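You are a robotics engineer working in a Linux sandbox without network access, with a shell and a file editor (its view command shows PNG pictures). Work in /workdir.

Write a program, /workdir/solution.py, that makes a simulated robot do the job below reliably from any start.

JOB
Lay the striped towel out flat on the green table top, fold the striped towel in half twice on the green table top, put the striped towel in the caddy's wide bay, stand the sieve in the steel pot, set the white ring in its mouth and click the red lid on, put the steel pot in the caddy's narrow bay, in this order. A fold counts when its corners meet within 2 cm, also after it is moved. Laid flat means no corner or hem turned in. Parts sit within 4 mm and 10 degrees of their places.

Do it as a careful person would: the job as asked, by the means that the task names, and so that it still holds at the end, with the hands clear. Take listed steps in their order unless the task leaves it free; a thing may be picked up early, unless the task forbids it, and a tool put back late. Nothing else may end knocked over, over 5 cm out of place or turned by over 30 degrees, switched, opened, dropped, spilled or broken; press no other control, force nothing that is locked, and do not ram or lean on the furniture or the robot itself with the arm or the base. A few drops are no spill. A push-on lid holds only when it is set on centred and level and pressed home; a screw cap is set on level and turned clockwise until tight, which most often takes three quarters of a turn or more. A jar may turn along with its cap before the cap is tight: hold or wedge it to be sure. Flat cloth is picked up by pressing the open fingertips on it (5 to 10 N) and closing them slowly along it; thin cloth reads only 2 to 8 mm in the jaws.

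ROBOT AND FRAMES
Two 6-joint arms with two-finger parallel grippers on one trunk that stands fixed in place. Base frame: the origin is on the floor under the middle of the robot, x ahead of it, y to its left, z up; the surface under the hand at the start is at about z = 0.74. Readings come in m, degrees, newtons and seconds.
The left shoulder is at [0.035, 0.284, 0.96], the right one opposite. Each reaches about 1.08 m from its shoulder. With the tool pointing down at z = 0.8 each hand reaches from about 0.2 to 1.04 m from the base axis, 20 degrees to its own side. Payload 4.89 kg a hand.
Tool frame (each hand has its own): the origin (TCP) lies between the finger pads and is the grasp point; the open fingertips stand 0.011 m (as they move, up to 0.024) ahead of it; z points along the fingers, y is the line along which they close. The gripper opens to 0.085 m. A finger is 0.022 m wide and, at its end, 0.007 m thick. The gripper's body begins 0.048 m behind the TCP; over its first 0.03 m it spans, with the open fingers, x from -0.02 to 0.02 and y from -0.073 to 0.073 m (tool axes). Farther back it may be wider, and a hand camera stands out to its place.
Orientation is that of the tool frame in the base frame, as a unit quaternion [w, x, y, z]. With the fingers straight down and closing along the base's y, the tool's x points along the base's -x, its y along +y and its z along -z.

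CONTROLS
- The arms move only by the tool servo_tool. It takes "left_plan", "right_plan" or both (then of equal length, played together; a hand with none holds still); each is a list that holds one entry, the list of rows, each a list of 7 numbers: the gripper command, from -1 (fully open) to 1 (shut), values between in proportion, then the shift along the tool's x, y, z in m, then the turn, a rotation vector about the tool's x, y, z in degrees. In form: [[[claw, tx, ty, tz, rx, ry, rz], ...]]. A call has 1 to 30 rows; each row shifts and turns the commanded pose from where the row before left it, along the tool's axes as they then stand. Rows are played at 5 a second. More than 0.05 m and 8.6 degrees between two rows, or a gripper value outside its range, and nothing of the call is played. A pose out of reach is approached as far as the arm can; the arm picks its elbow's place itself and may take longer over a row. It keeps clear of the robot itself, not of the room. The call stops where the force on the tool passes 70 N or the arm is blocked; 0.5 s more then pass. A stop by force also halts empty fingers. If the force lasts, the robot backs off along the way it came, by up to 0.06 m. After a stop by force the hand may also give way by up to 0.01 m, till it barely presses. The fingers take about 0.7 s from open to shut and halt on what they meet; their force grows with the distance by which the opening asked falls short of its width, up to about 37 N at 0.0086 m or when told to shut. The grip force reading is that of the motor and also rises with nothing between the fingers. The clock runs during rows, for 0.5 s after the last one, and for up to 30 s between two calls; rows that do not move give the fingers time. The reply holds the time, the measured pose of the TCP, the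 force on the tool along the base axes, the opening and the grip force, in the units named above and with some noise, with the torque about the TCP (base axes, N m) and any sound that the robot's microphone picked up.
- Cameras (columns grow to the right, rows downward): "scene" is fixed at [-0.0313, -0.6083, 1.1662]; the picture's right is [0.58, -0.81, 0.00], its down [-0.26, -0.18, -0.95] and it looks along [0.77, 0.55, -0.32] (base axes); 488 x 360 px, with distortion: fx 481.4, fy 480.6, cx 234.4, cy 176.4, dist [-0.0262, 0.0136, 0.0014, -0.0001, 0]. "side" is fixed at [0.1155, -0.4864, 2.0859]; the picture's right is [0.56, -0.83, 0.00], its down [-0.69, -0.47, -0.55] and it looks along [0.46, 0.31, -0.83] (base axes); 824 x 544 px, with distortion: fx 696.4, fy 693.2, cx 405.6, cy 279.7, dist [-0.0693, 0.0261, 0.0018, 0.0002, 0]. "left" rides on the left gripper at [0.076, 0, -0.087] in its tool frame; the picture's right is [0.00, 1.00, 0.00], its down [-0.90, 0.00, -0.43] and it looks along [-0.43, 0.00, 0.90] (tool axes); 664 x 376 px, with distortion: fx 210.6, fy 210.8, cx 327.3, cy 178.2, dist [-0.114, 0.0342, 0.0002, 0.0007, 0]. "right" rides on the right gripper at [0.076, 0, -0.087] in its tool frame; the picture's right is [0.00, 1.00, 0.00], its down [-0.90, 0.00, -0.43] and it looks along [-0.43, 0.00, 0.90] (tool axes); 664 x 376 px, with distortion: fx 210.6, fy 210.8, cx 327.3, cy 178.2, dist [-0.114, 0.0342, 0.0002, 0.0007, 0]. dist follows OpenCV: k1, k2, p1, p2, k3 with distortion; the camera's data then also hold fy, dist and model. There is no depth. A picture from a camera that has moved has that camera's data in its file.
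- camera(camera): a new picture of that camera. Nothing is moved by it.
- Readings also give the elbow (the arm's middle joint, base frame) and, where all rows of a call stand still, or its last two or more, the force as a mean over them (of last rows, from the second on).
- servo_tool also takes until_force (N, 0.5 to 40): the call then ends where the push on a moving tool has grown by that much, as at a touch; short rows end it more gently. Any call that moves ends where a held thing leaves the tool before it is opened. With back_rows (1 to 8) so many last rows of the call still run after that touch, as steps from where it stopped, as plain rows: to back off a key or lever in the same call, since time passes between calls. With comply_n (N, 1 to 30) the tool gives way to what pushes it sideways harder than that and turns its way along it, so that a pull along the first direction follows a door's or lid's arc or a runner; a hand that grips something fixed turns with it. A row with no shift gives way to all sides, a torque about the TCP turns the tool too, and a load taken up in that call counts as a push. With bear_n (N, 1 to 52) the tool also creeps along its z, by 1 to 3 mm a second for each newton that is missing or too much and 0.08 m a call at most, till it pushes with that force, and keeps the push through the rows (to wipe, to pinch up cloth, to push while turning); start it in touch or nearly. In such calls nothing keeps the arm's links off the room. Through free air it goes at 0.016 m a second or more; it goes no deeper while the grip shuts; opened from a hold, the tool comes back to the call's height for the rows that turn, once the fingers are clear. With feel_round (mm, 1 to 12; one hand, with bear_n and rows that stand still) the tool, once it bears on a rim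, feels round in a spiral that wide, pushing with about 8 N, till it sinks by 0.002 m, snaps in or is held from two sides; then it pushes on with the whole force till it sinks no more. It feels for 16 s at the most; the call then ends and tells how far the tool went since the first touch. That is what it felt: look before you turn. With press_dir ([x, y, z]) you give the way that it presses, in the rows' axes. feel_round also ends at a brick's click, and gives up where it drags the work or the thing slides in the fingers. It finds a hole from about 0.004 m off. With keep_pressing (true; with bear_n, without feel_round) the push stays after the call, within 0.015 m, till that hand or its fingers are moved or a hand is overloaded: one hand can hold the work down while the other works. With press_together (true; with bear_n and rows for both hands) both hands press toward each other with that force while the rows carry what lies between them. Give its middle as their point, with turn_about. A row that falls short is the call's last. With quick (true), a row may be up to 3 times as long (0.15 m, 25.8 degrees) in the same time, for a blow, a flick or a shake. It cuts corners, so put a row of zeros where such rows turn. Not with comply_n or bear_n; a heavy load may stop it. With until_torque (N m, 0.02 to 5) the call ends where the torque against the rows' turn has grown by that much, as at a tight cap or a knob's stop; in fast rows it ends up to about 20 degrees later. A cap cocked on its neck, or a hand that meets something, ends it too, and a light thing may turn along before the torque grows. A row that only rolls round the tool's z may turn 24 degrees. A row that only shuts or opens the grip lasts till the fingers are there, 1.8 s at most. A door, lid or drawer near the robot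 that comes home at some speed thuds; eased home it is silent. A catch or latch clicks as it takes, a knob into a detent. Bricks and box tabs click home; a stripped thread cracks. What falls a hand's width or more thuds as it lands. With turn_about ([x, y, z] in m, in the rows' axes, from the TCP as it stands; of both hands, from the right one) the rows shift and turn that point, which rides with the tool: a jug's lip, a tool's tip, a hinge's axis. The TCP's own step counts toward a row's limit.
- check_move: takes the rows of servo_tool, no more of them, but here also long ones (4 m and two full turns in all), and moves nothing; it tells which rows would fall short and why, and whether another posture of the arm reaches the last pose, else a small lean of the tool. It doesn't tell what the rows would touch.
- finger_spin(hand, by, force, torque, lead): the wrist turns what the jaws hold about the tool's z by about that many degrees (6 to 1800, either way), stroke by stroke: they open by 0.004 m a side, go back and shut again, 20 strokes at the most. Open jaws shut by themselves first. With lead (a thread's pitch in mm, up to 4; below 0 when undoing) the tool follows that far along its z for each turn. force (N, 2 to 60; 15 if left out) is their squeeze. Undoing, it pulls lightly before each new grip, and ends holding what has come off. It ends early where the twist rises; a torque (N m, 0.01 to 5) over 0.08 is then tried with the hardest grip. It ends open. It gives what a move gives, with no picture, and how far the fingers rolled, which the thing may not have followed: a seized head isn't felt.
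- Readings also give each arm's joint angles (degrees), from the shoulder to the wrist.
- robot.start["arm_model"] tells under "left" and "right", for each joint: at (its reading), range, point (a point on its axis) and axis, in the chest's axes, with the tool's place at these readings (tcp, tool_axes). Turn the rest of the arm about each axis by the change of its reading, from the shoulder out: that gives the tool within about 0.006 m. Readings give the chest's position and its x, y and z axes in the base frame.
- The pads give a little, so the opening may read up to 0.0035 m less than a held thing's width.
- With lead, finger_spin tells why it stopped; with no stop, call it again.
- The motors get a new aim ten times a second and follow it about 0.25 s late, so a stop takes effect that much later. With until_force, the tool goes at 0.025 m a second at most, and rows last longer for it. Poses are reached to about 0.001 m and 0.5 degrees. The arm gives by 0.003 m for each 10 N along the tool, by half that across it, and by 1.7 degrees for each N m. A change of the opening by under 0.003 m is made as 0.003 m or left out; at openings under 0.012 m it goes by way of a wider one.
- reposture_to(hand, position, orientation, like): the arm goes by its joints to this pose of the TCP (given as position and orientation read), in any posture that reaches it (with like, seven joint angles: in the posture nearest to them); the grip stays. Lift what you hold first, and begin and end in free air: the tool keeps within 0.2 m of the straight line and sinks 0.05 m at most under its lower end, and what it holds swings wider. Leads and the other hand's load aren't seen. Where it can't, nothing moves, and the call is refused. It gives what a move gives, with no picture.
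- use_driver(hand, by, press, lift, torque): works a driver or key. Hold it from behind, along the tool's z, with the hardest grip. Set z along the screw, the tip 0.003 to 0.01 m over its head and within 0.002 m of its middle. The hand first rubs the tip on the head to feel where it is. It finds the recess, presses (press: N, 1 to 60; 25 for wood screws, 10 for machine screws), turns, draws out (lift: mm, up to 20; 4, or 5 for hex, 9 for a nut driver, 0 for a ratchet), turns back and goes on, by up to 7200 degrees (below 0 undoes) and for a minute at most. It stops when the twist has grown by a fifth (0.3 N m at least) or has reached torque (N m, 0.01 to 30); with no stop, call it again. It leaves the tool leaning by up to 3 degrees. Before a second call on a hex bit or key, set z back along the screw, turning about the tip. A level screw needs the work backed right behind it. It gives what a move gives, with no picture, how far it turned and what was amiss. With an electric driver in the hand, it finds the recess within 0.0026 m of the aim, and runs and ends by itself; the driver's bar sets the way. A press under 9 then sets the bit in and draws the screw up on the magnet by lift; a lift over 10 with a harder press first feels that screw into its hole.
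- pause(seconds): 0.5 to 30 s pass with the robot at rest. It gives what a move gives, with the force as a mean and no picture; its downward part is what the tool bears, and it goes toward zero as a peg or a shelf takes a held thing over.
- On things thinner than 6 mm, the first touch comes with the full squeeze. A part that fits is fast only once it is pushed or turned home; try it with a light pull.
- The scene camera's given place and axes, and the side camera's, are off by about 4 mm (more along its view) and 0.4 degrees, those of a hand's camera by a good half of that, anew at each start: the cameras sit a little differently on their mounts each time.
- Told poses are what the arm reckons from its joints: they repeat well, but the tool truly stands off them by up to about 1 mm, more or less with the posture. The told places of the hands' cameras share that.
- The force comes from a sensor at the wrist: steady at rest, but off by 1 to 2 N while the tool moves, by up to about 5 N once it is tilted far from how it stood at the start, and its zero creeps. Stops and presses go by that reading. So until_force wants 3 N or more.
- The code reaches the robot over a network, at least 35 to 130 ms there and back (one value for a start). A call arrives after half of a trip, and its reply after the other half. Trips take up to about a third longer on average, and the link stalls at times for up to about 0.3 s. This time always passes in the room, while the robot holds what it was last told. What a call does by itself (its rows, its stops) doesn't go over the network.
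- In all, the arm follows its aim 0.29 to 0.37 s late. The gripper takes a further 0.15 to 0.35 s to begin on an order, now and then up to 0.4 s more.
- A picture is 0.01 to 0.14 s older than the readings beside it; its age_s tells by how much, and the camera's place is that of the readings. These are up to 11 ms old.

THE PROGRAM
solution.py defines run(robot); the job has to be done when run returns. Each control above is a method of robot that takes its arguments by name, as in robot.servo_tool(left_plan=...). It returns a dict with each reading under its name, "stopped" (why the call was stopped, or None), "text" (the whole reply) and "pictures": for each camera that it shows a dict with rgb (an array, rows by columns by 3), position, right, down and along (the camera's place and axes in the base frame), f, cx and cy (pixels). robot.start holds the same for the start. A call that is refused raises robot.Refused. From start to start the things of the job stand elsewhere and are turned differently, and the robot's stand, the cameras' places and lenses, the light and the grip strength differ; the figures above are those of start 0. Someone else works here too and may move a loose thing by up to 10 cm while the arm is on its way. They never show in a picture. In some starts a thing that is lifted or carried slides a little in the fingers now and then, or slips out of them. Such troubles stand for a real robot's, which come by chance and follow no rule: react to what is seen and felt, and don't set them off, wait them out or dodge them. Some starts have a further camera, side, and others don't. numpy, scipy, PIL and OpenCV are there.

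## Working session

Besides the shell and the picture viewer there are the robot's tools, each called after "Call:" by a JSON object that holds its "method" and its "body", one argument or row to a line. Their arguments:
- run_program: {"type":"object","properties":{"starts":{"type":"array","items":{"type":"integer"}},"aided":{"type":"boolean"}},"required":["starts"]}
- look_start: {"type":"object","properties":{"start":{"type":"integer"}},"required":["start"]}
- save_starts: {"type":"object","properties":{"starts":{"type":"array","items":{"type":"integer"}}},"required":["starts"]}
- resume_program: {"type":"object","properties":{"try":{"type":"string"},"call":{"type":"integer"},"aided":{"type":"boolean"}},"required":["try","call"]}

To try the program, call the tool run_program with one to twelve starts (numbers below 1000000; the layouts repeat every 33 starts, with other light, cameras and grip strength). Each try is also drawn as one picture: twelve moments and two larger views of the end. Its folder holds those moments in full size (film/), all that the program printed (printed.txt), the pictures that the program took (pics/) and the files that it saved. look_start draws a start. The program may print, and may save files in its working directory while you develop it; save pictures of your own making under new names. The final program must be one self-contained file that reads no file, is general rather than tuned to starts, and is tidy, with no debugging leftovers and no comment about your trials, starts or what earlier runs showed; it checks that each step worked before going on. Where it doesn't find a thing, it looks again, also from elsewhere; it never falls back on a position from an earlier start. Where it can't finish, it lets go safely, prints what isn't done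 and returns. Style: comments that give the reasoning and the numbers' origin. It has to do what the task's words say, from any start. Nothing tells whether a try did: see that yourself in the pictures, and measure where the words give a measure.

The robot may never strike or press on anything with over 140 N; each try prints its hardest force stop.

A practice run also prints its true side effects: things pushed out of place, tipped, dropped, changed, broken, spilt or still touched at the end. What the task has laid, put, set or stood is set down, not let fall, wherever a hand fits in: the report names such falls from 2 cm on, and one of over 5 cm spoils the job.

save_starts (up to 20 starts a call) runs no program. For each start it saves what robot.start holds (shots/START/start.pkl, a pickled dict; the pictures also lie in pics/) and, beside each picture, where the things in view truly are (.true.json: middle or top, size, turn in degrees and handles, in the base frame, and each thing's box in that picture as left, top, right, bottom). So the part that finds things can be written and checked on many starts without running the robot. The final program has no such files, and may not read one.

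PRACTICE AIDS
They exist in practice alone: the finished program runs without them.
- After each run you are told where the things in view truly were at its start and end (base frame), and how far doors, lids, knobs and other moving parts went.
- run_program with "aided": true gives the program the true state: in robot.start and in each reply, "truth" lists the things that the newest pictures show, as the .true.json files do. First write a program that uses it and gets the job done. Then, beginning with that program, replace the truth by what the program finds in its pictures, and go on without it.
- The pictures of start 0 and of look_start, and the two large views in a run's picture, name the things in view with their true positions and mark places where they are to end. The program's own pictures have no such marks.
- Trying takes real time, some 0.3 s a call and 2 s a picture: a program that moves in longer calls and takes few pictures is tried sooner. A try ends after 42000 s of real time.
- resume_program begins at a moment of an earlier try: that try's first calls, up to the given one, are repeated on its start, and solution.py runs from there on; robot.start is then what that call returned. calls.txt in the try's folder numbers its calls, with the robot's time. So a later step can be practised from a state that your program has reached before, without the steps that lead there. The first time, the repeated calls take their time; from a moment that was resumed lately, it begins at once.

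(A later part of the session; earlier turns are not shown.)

```bash
cd /workdir && cat src/d_towel.py; cat dev/e4.py
```

```text
# ----------------------------------------------------------------------------------------------
# Handling the towel
# ----------------------------------------------------------------------------------------------

BITE = 0.034        # of a hem goes into the jaws, as a small loop that springs flat again when let go
INSET = 0.018       # from the corner along the hem, so that the 22 mm finger is wholly on the cloth
LAYER = 0.002       # the towel's thickness
MOST_LEAN = 40      # at the table; more, and the hand's camera would come within 3 cm of it
AHEAD = np.array([1.0, 0.0])
PARKED = {"left": To((0.6, 0.42, 1.02), DOWN, OPEN), "right": To((0.62, -0.25, 1.02), DOWN, OPEN)}


def tip_pose(xy, height, axes, opening=0.0):
    """The pose at which the fingertips' middle is over xy, and their lowest edge `height` over the table."""
    below = 0.011 * abs(axes[2, 0]) + (opening / 2 + 0.007) * abs(axes[2, 1])
    return at(xy, TABLE_Z + height + below) - tip_length(opening) * axes[:, 2], axes


def table_lean(hand, xy, yaw, height=0.02):
    """The least lean about the closing line that brings the fingertips to xy, or None."""
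    for lean in sorted(range(-MOST_LEAN, MOST_LEAN + 1, 2), key=abs):
        if reaches(hand, *tip_pose(xy, height, hand_axes(yaw, lean))):
            return lean
    return None


def low_pose(hand, xy, height, yaw):
    lean = table_lean(hand, xy, yaw, max(height, 0.02))
    if lean is None:
        return carry_pose(hand, at(xy, TABLE_Z + height + 0.024), yaw)
    return tip_pose(xy, height, hand_axes(yaw, lean))


class Pinch:
    """A place to pinch cloth. The inner finger comes down at `anchor` and stays there, so that the
    rest of the towel isn't pulled; the other comes down further along `outward` and sweeps in."""

    def __init__(self, hand, anchor, outward, opening, slack=45):
        self.hand, self.anchor, self.opening = hand, np.asarray(anchor, float), opening
        ahead = radial(hand, anchor) + (20 if hand == "right" else -20)
        best = ahead + wrap(bearing(outward) - 90 - ahead, 180)
        away = radial(hand, anchor) + 180 * round((best - radial(hand, anchor)) / 180)
        # Where reach is short, the closing line is turned so that the lean is away from the shoulder.
        for given in range(0, slack + 1, 5):
            self.yaw = best + np.sign(away - best) * given
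            side = heading(self.yaw + 90)
            self.outward = side if side @ outward > 0 else -side
            self.lean = table_lean(hand, self.anchor + self.outward * opening / 2, self.yaw)
            if self.lean is not None:
                break

    def possible(self):
        return self.lean is not None


def hem_pinch(hand, place, outward, slack=0, bite=BITE, beyond=0.004):
    """A pinch across the hem at `place`; the outer finger starts just off the cloth."""
    return Pinch(hand, place - bite * outward, outward, bite + beyond, slack)


def hem_pinches(ends):
    """Pinches for both hands at the left and the right end of a long hem."""
    left, right = ends
    along = unit(left.xy - right.xy)
    outward = -across(along) * np.sign(across(along) @ (left.short + right.short))
    return [hem_pinch(h, c.xy - s * along * (INSET if c.score else INSET + 0.005), outward, slack=45)
            for h, c, s in zip(HANDS, ends, (1, -1))]


def corner_pinch(hand, corner):
    """A pinch that straddles a corner 2.2 cm in from its tip, where it is as wide as the jaws."""
    centre = corner.xy + 0.022 * corner.inward
    pinch = Pinch(hand, centre, across(corner.inward), 0.044, slack=90)
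    pinch.anchor = centre - pinch.outward * pinch.opening / 2
    return pinch


def facing(hand, yaw, direction, wanted):
    """The yaw that turns a direction in the held cloth as wanted, as far as the wrist comfortably goes."""
    ahead = 20 if hand == "right" else -20
    return ahead + np.clip(wrap(yaw + bearing(wanted) - bearing(direction) - ahead), -125, 125)


class TowelJob:
    def __init__(self, arms):
        self.arms = arms
        self.front = self.right = self.left = None      # the free part of the table
        self.middle = None                              # where the towel is laid out

    def travel(self, ways):
        """Moves empty hands; those that are low first rise over the tallest thing on the table."""
        clear = TABLE_Z + 0.13
        now = {h: self.arms.aim[h][0] for h in ways}
        if any(p[2] < clear - 0.01 for p in now.values()):
            ways = {h: [To(at(now[h], max(now[h][2], clear)))] + way for h, way in ways.items()}
        self.arms.move(ways, quick=True)

    # ---- looking

    def look(self, near, hand="left", height=1.05, park=True, layers=1):
        """The towel as seen from above. `near` is about where its middle is."""
        arms = self.arms
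        for attempt in range(4):
            # The picture is clear of the fingers from 0.19 behind the TCP to 0.18 ahead of it.
            ways = {hand: [To(*carry_pose(hand, at(near, height)), OPEN)]}
            if park:
                ways.update({h: [PARKED[h]] for h in HANDS if h != hand})
            self.travel(ways)
            towel = Towel(Map(arms.picture(hand), TABLE_Z + layers * LAYER))
            dbg_towel(towel)  #DBG
            if towel.found and (towel.whole or attempt == 3 or not park):
                return towel
            if towel.found:
                near = (towel.rim.min(0) + towel.rim.max(0)) / 2
                near[0] = min(near[0] - 0.02 * attempt, 0.92)
            height += 0.04
        raise Trouble("the towel wasn't found on the table")

    def survey(self):
        """Finds the towel, the table's front edge and the free stretch between the other things."""
        views = [Map(self.arms.robot.start["pictures"][h]) for h in HANDS]
        seen = [t for t in map(Towel, views) if t.found]
        near = max(seen, key=lambda t: t.area).centre if seen else np.array([0.85, 0.2])
        towel = self.look(np.array([min(near[0] - 0.06, 0.86), near[1]]))
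        fronts = []
        for view in views + [towel.view]:
            strip = view.table & (np.abs(view.xy[..., 1] - towel.centre[1]) < 0.2)
            rows = np.flatnonzero(strip.sum(1) > view.px(0.15))
            if len(rows) and view.seen[max(rows[0] - 4, 0)].any():
                # From in front of the table, its 3 cm edge face is seen too, and drawn too near.
                edge = view.place([rows[0], 0])[0]
                fronts.append(edge + max(0, edge - view.eye[0]) * 0.03 / (view.eye[2] - TABLE_Z))
        self.front = max(fronts)
        things = towel.view.xy[np.any(blobs(towel.obstacles, 0.0004 / towel.view.cell ** 2), 0)]
        things = things[(things[:, 0] > self.front + 0.02) & (things[:, 0] < self.front + 0.4)]
        ys = things[:, 1]
        self.right = max(ys[ys < towel.centre[1]], default=towel.centre[1] - 0.3)
        self.left = min(ys[ys > towel.centre[1]], default=towel.centre[1] + 0.3)
        self.middle = np.array([self.front + 0.035 + TOWEL_SHORT / 2, (self.left + self.right) / 2 + 0.015])
        log('survey', fronts, self.right, self.left, self.middle)  #DBG
        return towel

    # ---- taking hold and letting go

    def pinch(self, *pinches, layers=1, dip=0, newtons=7):
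        """Presses the open fingertips on the cloth and closes them along it; True if all hold cloth."""
        arms = self.arms
        over, down, shut = {}, {}, {}
        for p in pinches:
            axes = turn(at(across(p.outward), 0), dip) @ hand_axes(p.yaw, p.lean)
            ready = tip_pose(p.anchor + p.outward * p.opening / 2, 0.005, axes, p.opening)[0]
            over[p.hand] = [To(ready - 0.05 * axes[:, 2] + 0.02 * UP, axes, p.opening)]
            down[p.hand] = [To(ready + 0.012 * UP, rows=2), To(ready)]
            sweep = at(p.outward, 0) * p.opening / 2 + p.opening / 2 * np.sin(np.radians(dip)) * UP
            shut[p.hand] = [To(ready - 0.004 * UP), To(rows=2), To(ready - 0.004 * UP - sweep, opening=0, rows=5), To(rows=2)]
        self.travel(over)
        if not arms.move(down):
            return False
        arms.move(shut, bear_n=newtons)
        if any(arms.width(p.hand) > 0.012 for p in pinches):
            arms.pause()
        return self.holding(*[p.hand for p in pinches])

    def holding(self, *hands):
        """Cloth reads 2 to 8 mm in the jaws, empty jaws 0."""
        return all(self.arms.width(h) > 0.0008 for h in hands)

    def let_go(self, outward, opening=BITE + 0.012):
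        """Opens so that the inner finger stays on the cloth and the pinched loop unrolls outward."""
        arms, ways = self.arms, {}
        for hand, direction in outward.items():
            p, axes = arms.aim[hand]
            side = axes[:, 1] * np.sign(axes[:2, 1] @ direction)
            p = p + at(side, 0) * opening / 2 * abs(unit(side[:2]) @ direction) - 0.003 * UP
            q = p + 0.015 * UP
            ways[hand] = [To(p, opening=opening, rows=4), To(rows=2), To(q, rows=3),
                          To(q - 0.04 * axes[:, 2])]
        arms.move(ways)

    def ease_off(self, hand, outward, length):
        """Opens a little and draws the jaws outward, so that the inner finger lays the flap over."""
        p = self.arms.aim[hand][0]
        q = p + length * at(outward, 0)
        self.arms.move({hand: [To(opening=0.022, rows=3), To(), To(q, rows=5), To(q + 0.05 * UP, rows=2)]})

    def smooth(self, *strokes, floor=0.0):
        """The reverse of a pinch: the shut fingertips press on the cloth at the anchor, and the outer
        one is spread away from it. That wipes out the crease which the jaws have left."""
        arms, over, wipe, away = self.arms, {}, {}, {}
        for p in strokes:
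            axes = [turn(at(across(p.outward), 0), -dip) @ hand_axes(p.yaw, p.lean) for dip in VAR['wipe']]
            start = tip_pose(p.anchor, floor + 0.006, axes[0])[0]
            end = tip_pose(p.anchor + p.outward * p.opening / 2, floor + 0.002, axes[1], p.opening)[0]
            over[p.hand] = [To(start + 0.045 * UP, axes[0], 0, rows=3), To(rows=2), To(start + 0.008 * UP, rows=2), To(start)]
            wipe[p.hand] = [To(start - 0.004 * UP), To(rows=2), To(end, axes[1], p.opening, rows=6), To(rows=2)]
            away[p.hand] = [To(end + 0.015 * UP, rows=2), To(end + 0.05 * UP)]
        arms.move(over)
        arms.move(wipe, bear_n=5)
        arms.move(away)

    # ---- spreading

    def yaw(self, hand):
        return bearing(self.arms.aim[hand][1][:, 1]) - 90

    def put_down(self):
        """With one hand or none left on the towel, it is lowered into the middle of the table."""
        arms = self.arms
        held = [h for h in HANDS if self.holding(h)][:1]
        self.travel({h: [To(opening=0.04), PARKED[h]] for h in HANDS if h not in held})
        for hand in held:
            x, y, side, yaw = *self.middle, 0.1 if hand == "left" else -0.1, self.yaw(hand)
            path = [at(arms.aim[hand][0], TABLE_Z + 0.4), (x - 0.03, y, TABLE_Z + 0.52), (x, y + side, TABLE_Z + 0.2),
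                    (x, y + 1.5 * side, TABLE_Z + 0.04)]
            arms.move({hand: [To(*carry_pose(hand, p, yaw), rows=3) for p in path]})
            self.let_go({hand: AHEAD})

    def hang_and_trail(self, corner):
        """Lifts the towel by one corner. Two others then hang lowest, and trail behind as the towel is
        lowered sideways; the right hand takes one of them, the one on the same long hem if it shows."""
        arms = self.arms
        first = corner_pinch("left", corner)
        if not self.pinch(first):
            return self.let_go({"left": first.outward})
        x, y = self.front + 0.15, self.right + 0.11
        yaw = facing("left", first.yaw, corner.inward, (0, -1))
        top = TABLE_Z + np.hypot(TOWEL_LONG, TOWEL_SHORT) + 0.04
        path = [at(first.anchor, TABLE_Z + 0.2), (x, y, top), (x, y + 0.1, top - 0.07),
                (x, y + 0.24, top - 0.17), (x, y + 0.46, top - 0.3)]
        way = [To(*carry_pose("left", p, yaw if i else first.yaw)) for i, p in enumerate(path)]
        way[2].rows = 4
        if not (arms.move({"left": way}) and self.holding("left")):
            return self.put_down()
        end = self.look(np.array([x + 0.03, y + 0.08]), "right", 1.0, park=False)
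        held = arms.aim["left"][0][:2]
        tip = end.tip(end.rim[end.rim[:, 1].argmin()])
        corners = [c for c in end.corners() if c.score > 0.4 and c.xy[1] < tip.xy[1] + 0.14]
        on_hem = [c for c in corners if c.xy[1] > tip.xy[1] + 0.035 and unit(held - c.xy) @ c.long > 0.8]
        corner = (on_hem + [c for c in corners if c.xy[1] < tip.xy[1] + 0.035] + [tip])[0]
        second = corner_pinch("right", corner)
        log('trail', corner.xy, corner.score, 'on_hem', len(on_hem), second.yaw, second.lean)  #DBG
        if not (second.possible() and self.pinch(second) and self.holding("left")):
            return self.put_down()
        self.lay({"left": yaw, "right": second.yaw}, min(dist(arms.aim["left"][0], arms.aim["right"][0]) - 0.03, 0.42))

    def lay(self, yaws, span, stretch=True):
        """Lifts the towel clear with both hands, pulls it taut between them, lets it hang in front of
        the table and draws it back on over the edge, which combs out what has curled in."""
        arms, end = self.arms, self.middle[0] + TOWEL_SHORT / 2 - BITE

        def both(x, height, rows=1):
            places = {h: (x, self.middle[1] + s * span / 2) for h, s in zip(HANDS, (1, -1))}
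            return {h: To(*low_pose(h, places[h], height, yaws[h]), rows=rows) for h in HANDS}

        def play(*stations, **options):
            return arms.move({h: [s[h] for s in stations] for h in HANDS}, **options)

        rise = {h: To(arms.aim[h][0] + max(0, TABLE_Z + 0.12 - arms.aim[h][0][2]) * UP) for h in HANDS}
        if not (play(rise, both(self.front + 0.1, 0.3, 5)) and self.holding(*HANDS)):
            return self.put_down()
        if stretch:
            span = 0.45
            play(both(self.front + 0.1, 0.3), until_force=3)
            # A hem gives about 4 mm for each newton; all but a little of that is handed back.
            pull = (arms.force("right")[1] - arms.force("left")[1]) / 2
            span = arms.aim["left"][0][1] - arms.aim["right"][0][1] - 0.004 * max(0, pull - 0.7)
            log('span', span, pull)  #DBG
        if not self.holding(*HANDS):
            return self.put_down()
        # Held closer together than a long hem's ends, it would hang too deep to come back on in full.
        out = [both(self.front - 0.07, 0.26), both(self.front - 0.06, 0.1, 4)] if span > 0.32 else [both(self.front + 0.05, 0.42)]
        if not (play(*out, both(end - 0.11, 0.09, 7), both(end - 0.035, 0.03, 3), both(end, 0.005, 3)) and self.holding(*HANDS)):
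            return self.put_down()
        dbg_truth(arms)  #DBG
        self.let_go({h: AHEAD for h in HANDS})
        if not stretch:
            dbg_truth(arms)  #DBG
            places = [np.array([end - 0.012, self.middle[1] + s * span / 2]) for s in (1, -1)]
            self.smooth(*[Pinch(h, p, AHEAD, BITE + 0.016) for h, p in zip(HANDS, places)])

    def lay_by_hem(self, ends):
        """Takes the two ends of a long hem and lays the towel out from it."""
        pinches = hem_pinches(ends)
        log('hem', [(c.xy.round(3).tolist(), round(c.score, 2)) for c in ends], [(round(p.yaw), p.lean) for p in pinches])  #DBG
        if not self.pinch(*pinches):
            return self.let_go({p.hand: p.outward for p in pinches})
        swing = 90 - bearing(ends[0].xy - ends[1].xy)
        span = dist(pinches[0].anchor, pinches[1].anchor)
        clean = min(c.score for c in ends) > 0.45 and dist(ends[0].xy, ends[1].xy) > TOWEL_LONG - 0.005
        self.lay({p.hand: p.yaw + swing for p in pinches}, span, not clean)

    def spread(self, towel):
        """Lays the towel out from a long hem until it is flat. Where none shows, or where that has
        stopped helping, it is hung by a corner and laid out afresh."""
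        patience = 3
        for _ in range(VAR['rounds']):
            if towel.flat():
                return towel
            corners, before = towel.corners(), towel.area
            hems = [e for e in towel.long_hems(corners) if all(p.possible() for p in hem_pinches(e))]
            if hems and patience > 0:
                self.lay_by_hem(hems[0])
                towel = self.look(self.middle)
                patience -= 1 if towel.area > min(before + 0.01, 0.9 * TOWEL_LONG * TOWEL_SHORT) else 2
            else:
                corners = [c for c in corners + towel.tips() if corner_pinch("left", c).possible()]
                if not corners:
                    raise Trouble("the towel lies out of reach")
                log('hang', corners[0].xy, corners[0].score)  #DBG
                self.hang_and_trail(corners[0])
                towel, patience = self.look(self.middle), 3
        if not towel.flat():
            raise Trouble("the towel doesn't lie flat")
        return towel

    # ---- folding

    def carry_over(self, pinches, targets, layers, tilt=0, above=0.0):
        """Carries pinched cloth to the targets, along an arc that hardly drags the lower half."""
        arms, ways = self.arms, {}
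        if not self.pinch(*pinches, layers=layers, dip=2 if layers > 1 else 0):
            self.let_go({p.hand: p.outward for p in pinches})
            return False
        for p, target in zip(pinches, targets):
            span, ways[p.hand] = dist(p.anchor, target), []
            for part, height in ((0.1, 0.12), (0.3, 0.34), (0.5, 0.48), (0.7, 0.4), (0.9, 0.17), (1, 0)):
                xy = p.anchor + part * (target - p.anchor)
                height = (2 * layers + 1) * LAYER + max(height * span, above * (part > 0.5))
                pose = low_pose(p.hand, xy, height, p.yaw)
                if tilt:
                    pose = tip_pose(xy, height, turn(at(across(p.outward), 0), -tilt * min(1, part / 0.7)) @ pose[1])
                ways[p.hand].append(To(*pose, rows=2))
        arms.move(ways)
        dbg_pics(arms, [p.hand for p in pinches])  #DBG
        return True

    def fold_lengthwise(self, towel):
        near_right, near_left, far_left, far_right = towel.frame()
        along = unit(near_left + far_left - near_right - far_right)
        away = -across(along)
        pinches = [hem_pinch(h, c - s * along * INSET, away) for h, c, s in zip(HANDS, (far_left, far_right), (1, -1))]
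        targets = [c - s * along * INSET + BITE * away for c, s in zip((near_left, near_right), (1, -1))]
        log('fold1', towel.frame(), [(p.yaw, p.lean) for p in pinches])  #DBG
        if self.carry_over(pinches, targets, 1):
            self.let_go({h: -away for h in HANDS})
            dbg_truth(self.arms)  #DBG
            self.smooth(*[Pinch(h, t + 0.012 * away, -away, BITE + 0.016) for h, t in zip(HANDS, targets)])

    def fold_across(self, towel):
        near_right, near_left, far_left, far_right = towel.frame()
        along = unit(near_left + far_left - near_right - far_right)
        bite, (tilt, above) = VAR['bite2'], VAR['rel2']
        pinch = hem_pinch("left", (near_left + far_left) / 2, along, bite=bite, beyond=0.005)
        short = 0.45 * above * (1 - tilt / 60)
        target = (near_right + far_right) / 2 + (bite + short) * along
        log('fold2', towel.frame(), pinch.yaw, pinch.lean)  #DBG
        if self.carry_over([pinch], [target], 2, tilt, above):
            self.ease_off("left", -along, bite + short)
            dbg_pics(self.arms, ["left"])  #DBG

    # ---- putting away

    def stow(self, towel, caddy):
        arms = self.arms
        near_right, near_left, far_left, far_right = towel.frame()
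        along = unit(near_left + far_left - near_right - far_right)
        length = dist(near_left + far_left, near_right + far_right) / 2
        bite, beyond, dip, above = VAR['grip3']
        pinch = hem_pinch("right", (near_right + far_right) / 2, -along, bite=bite, beyond=beyond)
        log('stow', towel.frame(), pinch.yaw, pinch.lean)  #DBG
        self.travel({"left": [PARKED["left"]]})
        if not self.pinch(pinch, layers=4, dip=dip, newtons=10):
            return self.let_go({"right": pinch.outward})
        dbg_pics(arms, ["right"])  #DBG
        inward = across(caddy.narrow_side)
        inward = inward * np.sign(inward[0])
        yaw = pinch.yaw + bearing(inward) - bearing(along)
        hang = length - bite
        end = caddy.wide_bay - (length / 2 - bite - 0.004 - 0.45 * above) * inward

        def station(xy, height, yaw, rows):
            return To(*carry_pose("right", at(xy, TABLE_Z + height + 0.024), yaw), rows=rows)

        top = hang + 0.09
        arms.move({"right": [station(pinch.anchor + 0.03 * along, 0.06, pinch.yaw, 3)]})
        dbg_pics(arms, ["right"])  #DBG
        arms.move({"right": [station(pinch.anchor + 0.7 * hang * along, hang, pinch.yaw, 4),
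                             station(pinch.anchor + 0.7 * hang * along, top, pinch.yaw, 2),
                             station(end + (hang + 0.005) * inward, top, yaw, 12), To(rows=3)]})
        dbg_pics(arms, ["scene"])  #DBG
        floor = CADDY_FLOOR + 4 * LAYER
        arms.move({"right": [station(end + (hang + 0.005) * inward, hang + 0.03, yaw, 3),
                             station(end + (hang - 0.04) * inward, hang - 0.025, yaw, 3),
                             station(end + 0.03 * inward, floor + 0.035 + above / 2, yaw, 6),
                             station(end, floor + above, yaw, 3)]})
        dbg_pics(arms, ["right"])  #DBG
        if beyond < 0:
            self.let_go({"right": -inward}, bite - 0.01)
        else:
            self.ease_off("right", -inward, bite - 0.012 + 0.45 * above)
        dbg_pics(arms, ["right"])  #DBG
        hem = caddy.wide_bay - (length / 2 - 0.004) * inward
        self.smooth(Pinch("right", hem + 0.05 * inward + (TOWEL_SHORT / 4 - 0.022) * across(inward), -inward, 0.046), floor=0.008)
def counter():
    import fcntl
    with open('/tmp/ctr','r+') as f:
        fcntl.flock(f,fcntl.LOCK_EX); v=int(f.read()); f.seek(0); f.write(str(v+1)); return v
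def run(robot):
    v=counter()
    VAR.update(rounds=6,wipe=[(6,2),(3,3)][v//6%2],bite2=0.036,rel2=[(0,0.0),(0,0.02),(28,0.008)][v%3],
               grip3=[(0.04,0.008,6,0.018),(0.058,-0.011,0,0.0)][v%2])
    log(VAR)
    arms=Arms(robot); job=TowelJob(arms); pot=PotJob(arms)
    try:
        t=job.spread(job.survey()); log('FLAT')
        job.fold_lengthwise(t); t=job.look(job.middle-[0.05,0],height=1.0,layers=2); log('FOLD1')
        job.fold_across(t); t=job.look(job.middle-[0.05,0.08],height=0.98,layers=4); log('FOLD2',t.frame())
        job.travel({"left":[PARKED["left"]]})
        caddy=CADDY(pot)
        job.stow(t,caddy)
        pot.look_down(caddy.wide_bay-[0.03,0],1.05,0); log('STOWED')
    except Trouble as e: log('TROUBLE',e)
def CADDY(pot):
    if _os.getcwd()!='/tmp/fake': return pot.find_caddy()
    class C: narrow_side=np.array([0,-1.]); wide_bay=np.array([0.905,-0.213])
    return C
```

```bash
cd /workdir && cat src/a_geom.py src/b_move.py src/c_see.py
```

```text
import cv2
import numpy as np
from scipy.spatial.transform import Rotation

# ----------------------------------------------------------------------------------------------
# Geometry. Lengths are in m, angles in degrees, all in the base frame.
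# ----------------------------------------------------------------------------------------------

HANDS = ("left", "right")
TABLE_Z = 0.74                     # given with the task; every contact with the top is made by force
UP = np.array([0.0, 0.0, 1.0])
DOWN = np.diag([-1.0, 1.0, -1.0])  # fingers down, closing along y, camera on the robot's side
OPEN = 0.085

# From the arm model: where each arm's first axis meets shoulder height, the sideways offset of the
# wrist, the two wrist links (the second with the hand) and the upper arm plus forearm (0.817).
ARM_BASE = {"left": np.array([0.06, 0.42, 0.96]), "right": np.array([0.06, -0.42, 0.96])}
WRIST_OFFSET, WRIST_LINK, HAND_LENGTH = 0.127, 0.1, 0.242
ARM_SPAN = 0.80                    # keeps the elbow some 20 degrees short of straight


class Trouble(Exception):
    """A step can't be finished; the text says what is amiss."""


def unit(v):
    v = np.asarray(v, float)
    return v / max(np.linalg.norm(v), 1e-9)


def dist(a, b):
    return float(np.linalg.norm(np.asarray(a, float) - np.asarray(b, float)))


def heading(deg):
    return np.array([np.cos(np.radians(deg)), np.sin(np.radians(deg))])


def bearing(v):
    return float(np.degrees(np.arctan2(v[1], v[0])))


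def across(v):
    """v turned a quarter turn anticlockwise."""
    return np.array([-v[1], v[0]])


def wrap(deg, period=360.0):
    return (deg + period / 2) % period - period / 2


def at(xy, z):
    return np.array([xy[0], xy[1], z], float)


def turn(axis, deg):
    return Rotation.from_rotvec(unit(axis) * np.radians(deg)).as_matrix()


def hand_axes(yaw=0.0, lean=0.0, toward=None):
    """Fingers down, turned by yaw, then leant so that they point to the bearing `toward`.

    Without `toward` the lean is about the closing line, which keeps both fingertips level.
    """
    h = heading(yaw if toward is None else toward)
    return turn([h[1], -h[0], 0], lean) @ turn(UP, yaw) @ DOWN


def tip_length(opening):
    """How far the fingertips stand ahead of the TCP: a 57 mm link, fitted to 0.011 and 0.024."""
    s = opening / 2 / 0.057 - 0.11
    return 0.024 - 0.057 * (1 - np.sqrt(1 - s * s))


def radial(hand, p):
    return bearing(np.asarray(p)[:2] - ARM_BASE[hand][:2])


def reaches(hand, p, axes):
    """Whether upper arm and forearm span the way to the wrist for this pose of the TCP."""
    w = np.asarray(p) - HAND_LENGTH * axes[:, 2] - ARM_BASE[hand]
    swing = np.degrees(np.arcsin(min(1.0, WRIST_OFFSET / np.hypot(w[0], w[1]))))
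    along = at(heading(bearing(w) + (swing if hand == "left" else -swing)), 0)
    w = w - WRIST_LINK * unit(np.cross(axes[:, 2], np.cross(UP, along)))
    return np.hypot(w @ along, w[2]) < ARM_SPAN


def least_lean(hand, p, yaw, toward=None, most=80):
    """The smallest lean with which the hand gets to p, or None."""
    for lean in range(0, most + 1, 2):
        if reaches(hand, p, hand_axes(yaw, lean, toward)):
            return lean
    return None


def carry_pose(hand, p, yaw=0.0):
    """The most upright pose at p, leaning away from the shoulder where reach asks for it."""
    toward = radial(hand, p)
    lean = least_lean(hand, p, yaw, toward)
    return np.array(p, float), hand_axes(yaw, 80 if lean is None else lean, toward)


def project(picture, points):
    """Pixels of points in a picture; NaN behind the camera or far outside its field."""
    d = np.asarray(points, float) - picture["position"]
    depth = d @ picture["along"]
    depth = np.where(depth > 1e-3, depth, np.nan)
    x, y = d @ picture["right"] / depth, d @ picture["down"] / depth
    k1, k2, p1, p2, k3 = picture["dist"]
    r2 = x * x + y * y
    k = np.where(r2 < 4.5, 1 + r2 * (k1 + r2 * (k2 + r2 * k3)), np.nan)
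    u = x * k + 2 * p1 * x * y + p2 * (r2 + 2 * x * x)
    v = y * k + p1 * (r2 + 2 * y * y) + 2 * p2 * x * y
    return np.stack([picture["cx"] + picture["f"] * u, picture["cy"] + picture["fy"] * v], -1)


# ----------------------------------------------------------------------------------------------
# Moving
# ----------------------------------------------------------------------------------------------

class To:
    """A waypoint. What is left out stays as it is; `rows` is the least time, in fifths of a second."""

    def __init__(self, p=None, axes=None, opening=None, rows=1):
        self.p, self.axes, self.opening, self.rows = p, axes, opening, rows


class Arms:
    """Turns waypoints in the base frame into servo_tool's rows and keeps the latest readings."""

    def __init__(self, robot):
        self.robot, self.reply = robot, robot.start
        self.aim = {h: self.pose(h) for h in HANDS}
        self.opening = {h: min(OPEN, self.width(h)) for h in HANDS}
        self.opening = {h: 0.0 if self.reply[h + '_gripper_force'] > 20 else self.opening[h] for h in HANDS}  #DBG

    def pose(self, hand):
        w, x, y, z = self.reply[hand + "_orientation"]
        return np.array(self.reply[hand + "_position"]), Rotation.from_quat([x, y, z, w]).as_matrix()

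    def width(self, hand):
        return self.reply[hand + "_gripper_width"]

    def force(self, hand):
        return np.array(self.reply.get(hand + "_mean force", self.reply[hand + "_ft_force"]))

    def heard(self):
        return " ".join(line for line in self.reply["text"].splitlines() if line.startswith("heard"))

    def picture(self, camera):
        reply = self.robot.camera(camera=camera)
        dbg_picture(camera, reply)  #DBG
        return reply["pictures"][camera]

    def pause(self, seconds=0.5):
        self.reply = self.robot.pause(seconds=seconds)
        dbg_call(self, 'pause', HANDS)  #DBG

    def move(self, ways, **options):
        """Plays {hand: [To, ...]}; the hands' legs run in step. True if nothing cut the move short."""
        # A little under servo_tool's limits of 0.05 m and 8.6 degrees a row; quick rows may be longer.
        step, swing = (0.09, 20.0) if options.get("quick") else (0.045, 8.3)
        rows = {h: [] for h in ways}
        for i in range(max(map(len, ways.values()))):
            legs, count = {}, 1
            for hand, way in ways.items():
                to = way[i] if i < len(way) else To()
                p, axes = self.aim[hand]
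                goal = (p if to.p is None else np.array(to.p, float), axes if to.axes is None else to.axes)
                spin = Rotation.from_matrix(axes.T @ goal[1]).as_rotvec(degrees=True)
                count = max(count, to.rows, int(np.ceil(max(dist(goal[0], p) / step, dist(spin, 0) / swing))))
                legs[hand] = goal, spin, self.opening[hand] if to.opening is None else to.opening
            for hand, (goal, spin, opening) in legs.items():
                p, axes = self.aim[hand]
                for w in np.linspace(self.opening[hand], opening, count + 1)[1:]:
                    claw = np.clip(1 - 2 * w / OPEN, -1, 1)
                    rows[hand].append([float(v) for v in (claw, *(axes.T @ (goal[0] - p) / count), *(spin / count))])
                    axes = axes @ Rotation.from_rotvec(spin / count, degrees=True).as_matrix()
                self.aim[hand], self.opening[hand] = goal, opening
        whole = True
        for first in range(0, len(next(iter(rows.values()))), 30):
            plans = {h + "_plan": [r[first:first + 30]] for h, r in rows.items()}
            self.reply = self.robot.servo_tool(**plans, **options)
            dbg_call(self, f'{len(next(iter(plans.values()))[0])} rows {options or ""}', ways)  #DBG
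            if self.reply["stopped"]:
                whole = False
                break
        for hand in ways:
            # Rows go on from the robot's last aim, not from the reading, so the aim is only taken
            # from the reading where the two have parted by more than the arm's lag.
            p, axes = self.pose(hand)
            off = dist(p, self.aim[hand][0])
            twist = np.degrees(Rotation.from_matrix(axes.T @ self.aim[hand][1]).magnitude())
            if "bear_n" in options:
                self.aim[hand] = p + 0.0003 * options["bear_n"] * axes[:, 2], self.aim[hand][1]
            elif not whole or off > 0.008 or twist > 3:
                self.aim[hand] = p, axes
                whole = False
        return whole


# ----------------------------------------------------------------------------------------------
# Seeing the table: a hand camera's picture is redrawn as a map of a level plane.
# ----------------------------------------------------------------------------------------------

# Where the open gripper stands in its own camera's picture (left half; the right is its mirror).
OWN_FINGER = np.array([(0, 376), (0, 362), (122, 262), (172, 246), (226, 198), (263, 198),
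                       (263, 252), (246, 292), (262, 303), (332, 303), (332, 376)])


def disc(radius_px):
    size = 2 * int(round(radius_px)) + 1
    return cv2.getStructuringElement(cv2.MORPH_ELLIPSE, (size, size))


def grow(mask, radius_px):
    return cv2.dilate(mask.astype(np.uint8), disc(radius_px)) > 0


def shrink(mask, radius_px):
    return cv2.erode(mask.astype(np.uint8), disc(radius_px)) > 0


def blobs(mask, least_px):
    count, labels, stats, _ = cv2.connectedComponentsWithStats(mask.astype(np.uint8))
    return [labels == i for i in range(1, count) if stats[i, cv2.CC_STAT_AREA] >= least_px]


def outline(mask):
    """The (row, column) pixels round the mask's largest blob."""
    contours, _ = cv2.findContours(mask.astype(np.uint8), cv2.RETR_EXTERNAL, cv2.CHAIN_APPROX_NONE)
    return max(contours, key=cv2.contourArea)[:, 0, ::-1]


def filled(mask):
    out = np.zeros(mask.shape, np.uint8)
    contours, _ = cv2.findContours(mask.astype(np.uint8), cv2.RETR_EXTERNAL, cv2.CHAIN_APPROX_NONE)
    cv2.drawContours(out, contours, -1, 1, -1)
    return out > 0


class Map:
    """A picture redrawn on the plane at height z; rows run along x, columns along y.

    Colours are judged by logarithms of channel ratios, taken relative to the table's own colour,
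    which drops out brightness, shadows and the camera's colour cast.
    """

    def __init__(self, picture, z=TABLE_Z + 0.002, box=(0.5, 1.26, -0.56, 0.86), cell=0.002):
        self.origin, self.cell = np.array([box[0], box[2]]), cell
        self.eye = np.asarray(picture["position"], float)
        xs, ys = np.arange(box[0], box[1], cell), np.arange(box[2], box[3], cell)
        self.xy = np.stack(np.meshgrid(xs, ys, indexing="ij"), -1)
        points = np.dstack([self.xy, np.full(self.xy.shape[:2], z)])
        uv = np.nan_to_num(project(picture, points), nan=-9).astype(np.float32)
        rgb = picture["rgb"]
        free = np.ones(rgb.shape[:2], np.uint8)
        mirror = np.array([rgb.shape[1] - 9, 0]) + OWN_FINGER * [-1, 1]
        for side in (OWN_FINGER, mirror):
            cv2.fillPoly(free, [side.astype(np.int32)], 0)
        self.seen = shrink(cv2.remap(free, uv, None, cv2.INTER_NEAREST), 1)
        self.rgb = cv2.remap(rgb, uv, None, cv2.INTER_LINEAR)
        green, warm, light = self.tones(self.rgb)
        g, w, li = self.tones(rgb)
        top = (g > 0.1) & (w < 0.25) & (li > np.log(50)) & (free > 0)
        if top.sum() < 500:
            top = free > 0
        self.green = green / max(np.median(g[top]), 0.1)    # 1 on the table, 0 on grey and blue
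        self.warm = warm - np.median(w[top])                # red over blue
        self.light = light - np.median(li[top])
        self.table = self.seen & (self.green > 0.5) & (np.abs(self.warm) < 0.27)
        self.brass = (self.green > 0.55) & (self.warm > 0.27)
        self.red = (self.green < -1.2) & (self.warm > 0.7)

    @staticmethod
    def tones(rgb):
        r, g, b = np.moveaxis(np.log(cv2.GaussianBlur(rgb.astype(np.float32), (0, 0), 0.6) + 4), -1, 0)
        return g - (r + b) / 2, r - b, (r + g + b) / 3

    def px(self, metres):
        return metres / self.cell

    def place(self, pixels):
        return self.origin + np.asarray(pixels) * self.cell

    def sample(self, layer, xy):
        """The layer's values at places (any shape, last axis x and y)."""
        i = np.rint((np.asarray(xy) - self.origin) / self.cell).astype(int)
        return layer[np.clip(i[..., 0], 0, layer.shape[0] - 1), np.clip(i[..., 1], 0, layer.shape[1] - 1)]

    def top(self):
        """The table top with all that stands on it: the hull of the large green patches."""
        patches = blobs(shrink(self.table, self.px(0.006)), 0.01 / self.cell ** 2)
        out = np.zeros(self.table.shape, np.uint8)
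        if patches:
            points = np.argwhere(grow(np.any(patches, 0), self.px(0.006)))[:, ::-1]
            cv2.fillConvexPoly(out, cv2.convexHull(points.astype(np.int32)), 1)
        return out > 0


# ----------------------------------------------------------------------------------------------
# Seeing the towel
# ----------------------------------------------------------------------------------------------

# Measured on the flat towel: its size, and the band that holds the two blue stripes, as distances
# from a short hem.
TOWEL_LONG, TOWEL_SHORT = 0.40, 0.27
STRIPES = (0.025, 0.053)


def patch(us, vs):
    return np.array([(u, v) for u in us for v in vs]) / 1000


class Corner:
    """A corner of the towel, with the directions in which its short and its long hem leave it."""

    def __init__(self, xy, short, long, score):
        self.xy, self.short, self.long, self.score = xy, short, long, score
        self.inward = unit(short + long)


class Towel:
    """The towel's silhouette in a map: the blob that is neither green nor brown and has most blue."""

    def __init__(self, view):
        self.view = view
        top = view.top()
        warm = view.seen & (view.warm > 0.36)
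        # Stains are as warm as wood or yellow cloth, but under 4 cm across.
        others = blobs(warm, 0.0015 / view.cell ** 2)
        others = grow(filled(np.any(others, 0)), view.px(0.002)) if others else np.zeros_like(warm)
        cloth = (view.green < 0.5) | (view.light > 0.4) | (view.warm < -0.33)
        cloth &= view.seen & top & ~others & (view.light > -0.75)
        cloth = grow(shrink(cloth, view.px(0.002)), view.px(0.002)) & cloth
        self.blue = cloth & (view.warm < -0.25) & (view.green < 0.6)
        found = blobs(cloth, 0.004 / view.cell ** 2)
        best = max(found, key=lambda b: (b & self.blue).sum(), default=None)
        self.found = best is not None and (best & self.blue).sum() * view.cell ** 2 > 1e-4
        if not self.found:
            return
        self.mask = filled(best)
        self.blue &= self.mask
        self.white = self.mask & ~self.blue
        self.bare = view.seen & ~self.mask
        self.rim = view.place(outline(self.mask))
        self.area = self.mask.sum() * view.cell ** 2
        self.centre = view.xy[self.mask].mean(0)
        self.whole = not (grow(self.mask, 2) & ~view.seen).any()
        self.obstacles = shrink(top & view.seen & ~view.table & ~grow(self.mask, view.px(0.008)), 1)

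    def share(self, layer, origin, u, v, points):
        """The share of a patch (in the axes u and v from origin) that lies on the layer."""
        return float(self.view.sample(layer, origin + points[:, :1] * u + points[:, 1:] * v).mean())

    def corners(self):
        """Corners on the silhouette, best first.

        A corner shows a white hem, then the stripes running out at the long hem, and table along
        both hems. That pattern is tried at every convex place of the rim, in every direction and
        mirrored; the product of the parts' shares is the score.
        """
        inner = np.arange(5, 30, 6)
        parts = [(self.white, patch(inner, (5, 10, 15, 20)), 1.0),
                 (self.blue, patch(inner, (28, 31, 46, 49)), 0.85),
                 (self.white, patch(inner, (59, 65)), 1.0),
                 (self.bare, patch(np.arange(-2, 32, 6), (-5, -10)), 1.0),
                 (self.bare, patch((-5, -10), np.arange(0, 54, 7)), 1.0)]
        ring = np.array([heading(a) for a in range(0, 360, 20)]) * 0.012
        convex = self.view.sample(self.mask, self.rim[:, None] + ring).mean(1) < 0.42
        spots = self.rim[convex]
        angles = np.arange(0, 360, 6)
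        u = np.array([heading(a) for a in angles] * 2)
        v = np.array([heading(a + side) for side in (90, -90) for a in angles])
        score = np.ones((len(spots), len(u)))
        for layer, points, full in parts:
            offsets = points[None, :, :1] * u[:, None] + points[None, :, 1:] * v[:, None]
            score *= np.minimum(1, self.view.sample(layer, spots[:, None, None] + offsets).mean(-1) / full)
        out = []
        while score.size and score.max() > 0.3:
            i = score.max(1).argmax()
            near = np.linalg.norm(spots - spots[i], axis=1) < 0.03
            best = score[i].max()
            # Neighbouring places and directions that fit about as well are averaged.
            same = (u @ u[score[i].argmax()] > 0.9) & (v @ v[score[i].argmax()] > 0.9)
            weight = np.maximum(score - 0.85 * best, 0) * near[:, None] * same
            short = unit(weight.sum(0) @ u)
            out.append(Corner(weight.sum(1) @ spots / weight.sum(), short, unit(weight.sum(0) @ v), best))
            score[near] = 0
        return out

    def tip(self, xy):
        """A place on the rim as a makeshift corner that points away from the cloth round it."""
        near = self.view.xy[self.mask & (np.linalg.norm(self.view.xy - xy, axis=-1) < 0.04)]
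        inward = bearing(near.mean(0) - xy)
        return Corner(np.asarray(xy, float), heading(inward - 45), heading(inward + 45), 0.0)

    def tips(self):
        """The silhouette's outermost places, farthest from its middle first."""
        places = [self.rim[(self.rim @ heading(a)).argmax()] for a in range(0, 360, 45)]
        return [self.tip(p) for p in sorted(places, key=lambda p: -dist(p, self.centre))]

    def long_hems(self, corners):
        """Pairs (left, right) of corners with a straight long hem between them, best first.

        The far end need not look like a corner: it is enough that the silhouette comes to a point
        there. Of two flaps, the one whose stripes are whole lies on top and lifts off freely.
        """
        out = []
        for c in corners:
            if c.score < 0.45:
                continue
            reach = (self.rim - c.xy) @ c.long
            reach[np.abs((self.rim - c.xy) @ c.short) > 0.045] = 0
            ends = [e for e in corners if abs(dist(e.xy, c.xy) - TOWEL_LONG) < 0.025
                    and unit(e.xy - c.xy) @ c.long > 0.98 and e.long @ c.long < -0.9]
            end = ends[0] if ends else self.tip(self.rim[reach.argmax()])
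            along = unit(end.xy - c.xy)
            inward = across(along) * np.sign(across(along) @ c.short)
            covered = self.share(self.mask, c.xy, along, inward, patch(np.arange(30, 370, 10), (15,)))
            striped = self.share(self.blue, end.xy, -along, inward, patch(np.arange(15, 70, 3), (6, 12, 18)))
            if not -0.06 < dist(end.xy, c.xy) - TOWEL_LONG < 0.025 or covered < 0.95 or striped < 0.1:
                continue
            end = Corner(end.xy, inward, -along, end.score)
            stripes = np.array([self.share(self.blue, c.xy, c.short, c.long, patch((u,), np.arange(0, 90, 2)))
                                for u in np.arange(10, 225, 5)])
            merit = 0.3 * c.score + end.score + 3 * (stripes > 0.8 * np.median(stripes)).mean() * (np.median(stripes) > 0.15)
            # The hem that trailed behind in the last lay is the near one, and the likelier to be clean.
            merit += 0.4 * (inward[0] > 0.9) - 30 * max(0, TOWEL_LONG + 0.005 - dist(end.xy, c.xy)) * (end.score > 0)
            if abs(along[1]) > 0.3:
                out.append((merit, sorted((c, end), key=lambda k: -k.xy[1])))
        return [pair for _, pair in sorted(out, key=lambda o: -o[0])]

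    def frame(self):
        """The corners of the four-sided figure fitted to the rim: near right, near left, far left,
        far right. Lines are fitted to the middle of each side, as the corners are blurred."""
        box = cv2.boxPoints(cv2.minAreaRect((self.rim * 1000).astype(np.float32))).astype(float) / 1000
        box = box[np.argsort([bearing(p - box.mean(0)) % 360 for p in box])][[2, 1, 0, 3]]
        lines = []
        for a, b in zip(box, np.roll(box, -1, 0)):
            u = unit(b - a)
            along, off = (self.rim - a) @ u / dist(a, b), np.abs((self.rim - a) @ across(u))
            side = self.rim[(along > 0.05) & (along < 0.95) & (off < 0.025)]
            if len(side) < 5:
                return box
            ux, uy, x, y = cv2.fitLine((side * 1000).astype(np.float32), cv2.DIST_L1, 0, 0.01, 0.01).ravel()
            lines.append((across([ux, uy]), across([ux, uy]) @ [x, y] / 1000))
        return np.array([np.linalg.solve([m[0], n[0]], [m[1], n[1]]) for m, n in zip(lines[-1:] + lines, lines)])

    def misfit(self):
        """How far the rim falls short of the fitted figure: at its corners, and anywhere along it."""
        frame = self.frame()
        sides = np.concatenate([np.linspace(a, b, 30) for a, b in zip(frame, np.roll(frame, -1, 0))])
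        gaps = np.linalg.norm(sides[:, None] - self.rim, axis=-1).min(1)
        return gaps[::30], gaps.max()

    def flat(self):
        frame = self.frame()
        sides = np.sort(np.linalg.norm(frame - np.roll(frame, -1, 0), axis=1))
        wanted = np.array([TOWEL_SHORT, TOWEL_SHORT, TOWEL_LONG, TOWEL_LONG]) * 1.03
        log('flat?', sides.astype(float), *self.misfit(), np.array([c.score for c in self.corners()]), dist(frame[0], frame[2]) - dist(frame[1], frame[3]))  #DBG
        return np.abs(sides - wanted).max() < 0.012 and self.misfit()[1] < 0.011
```

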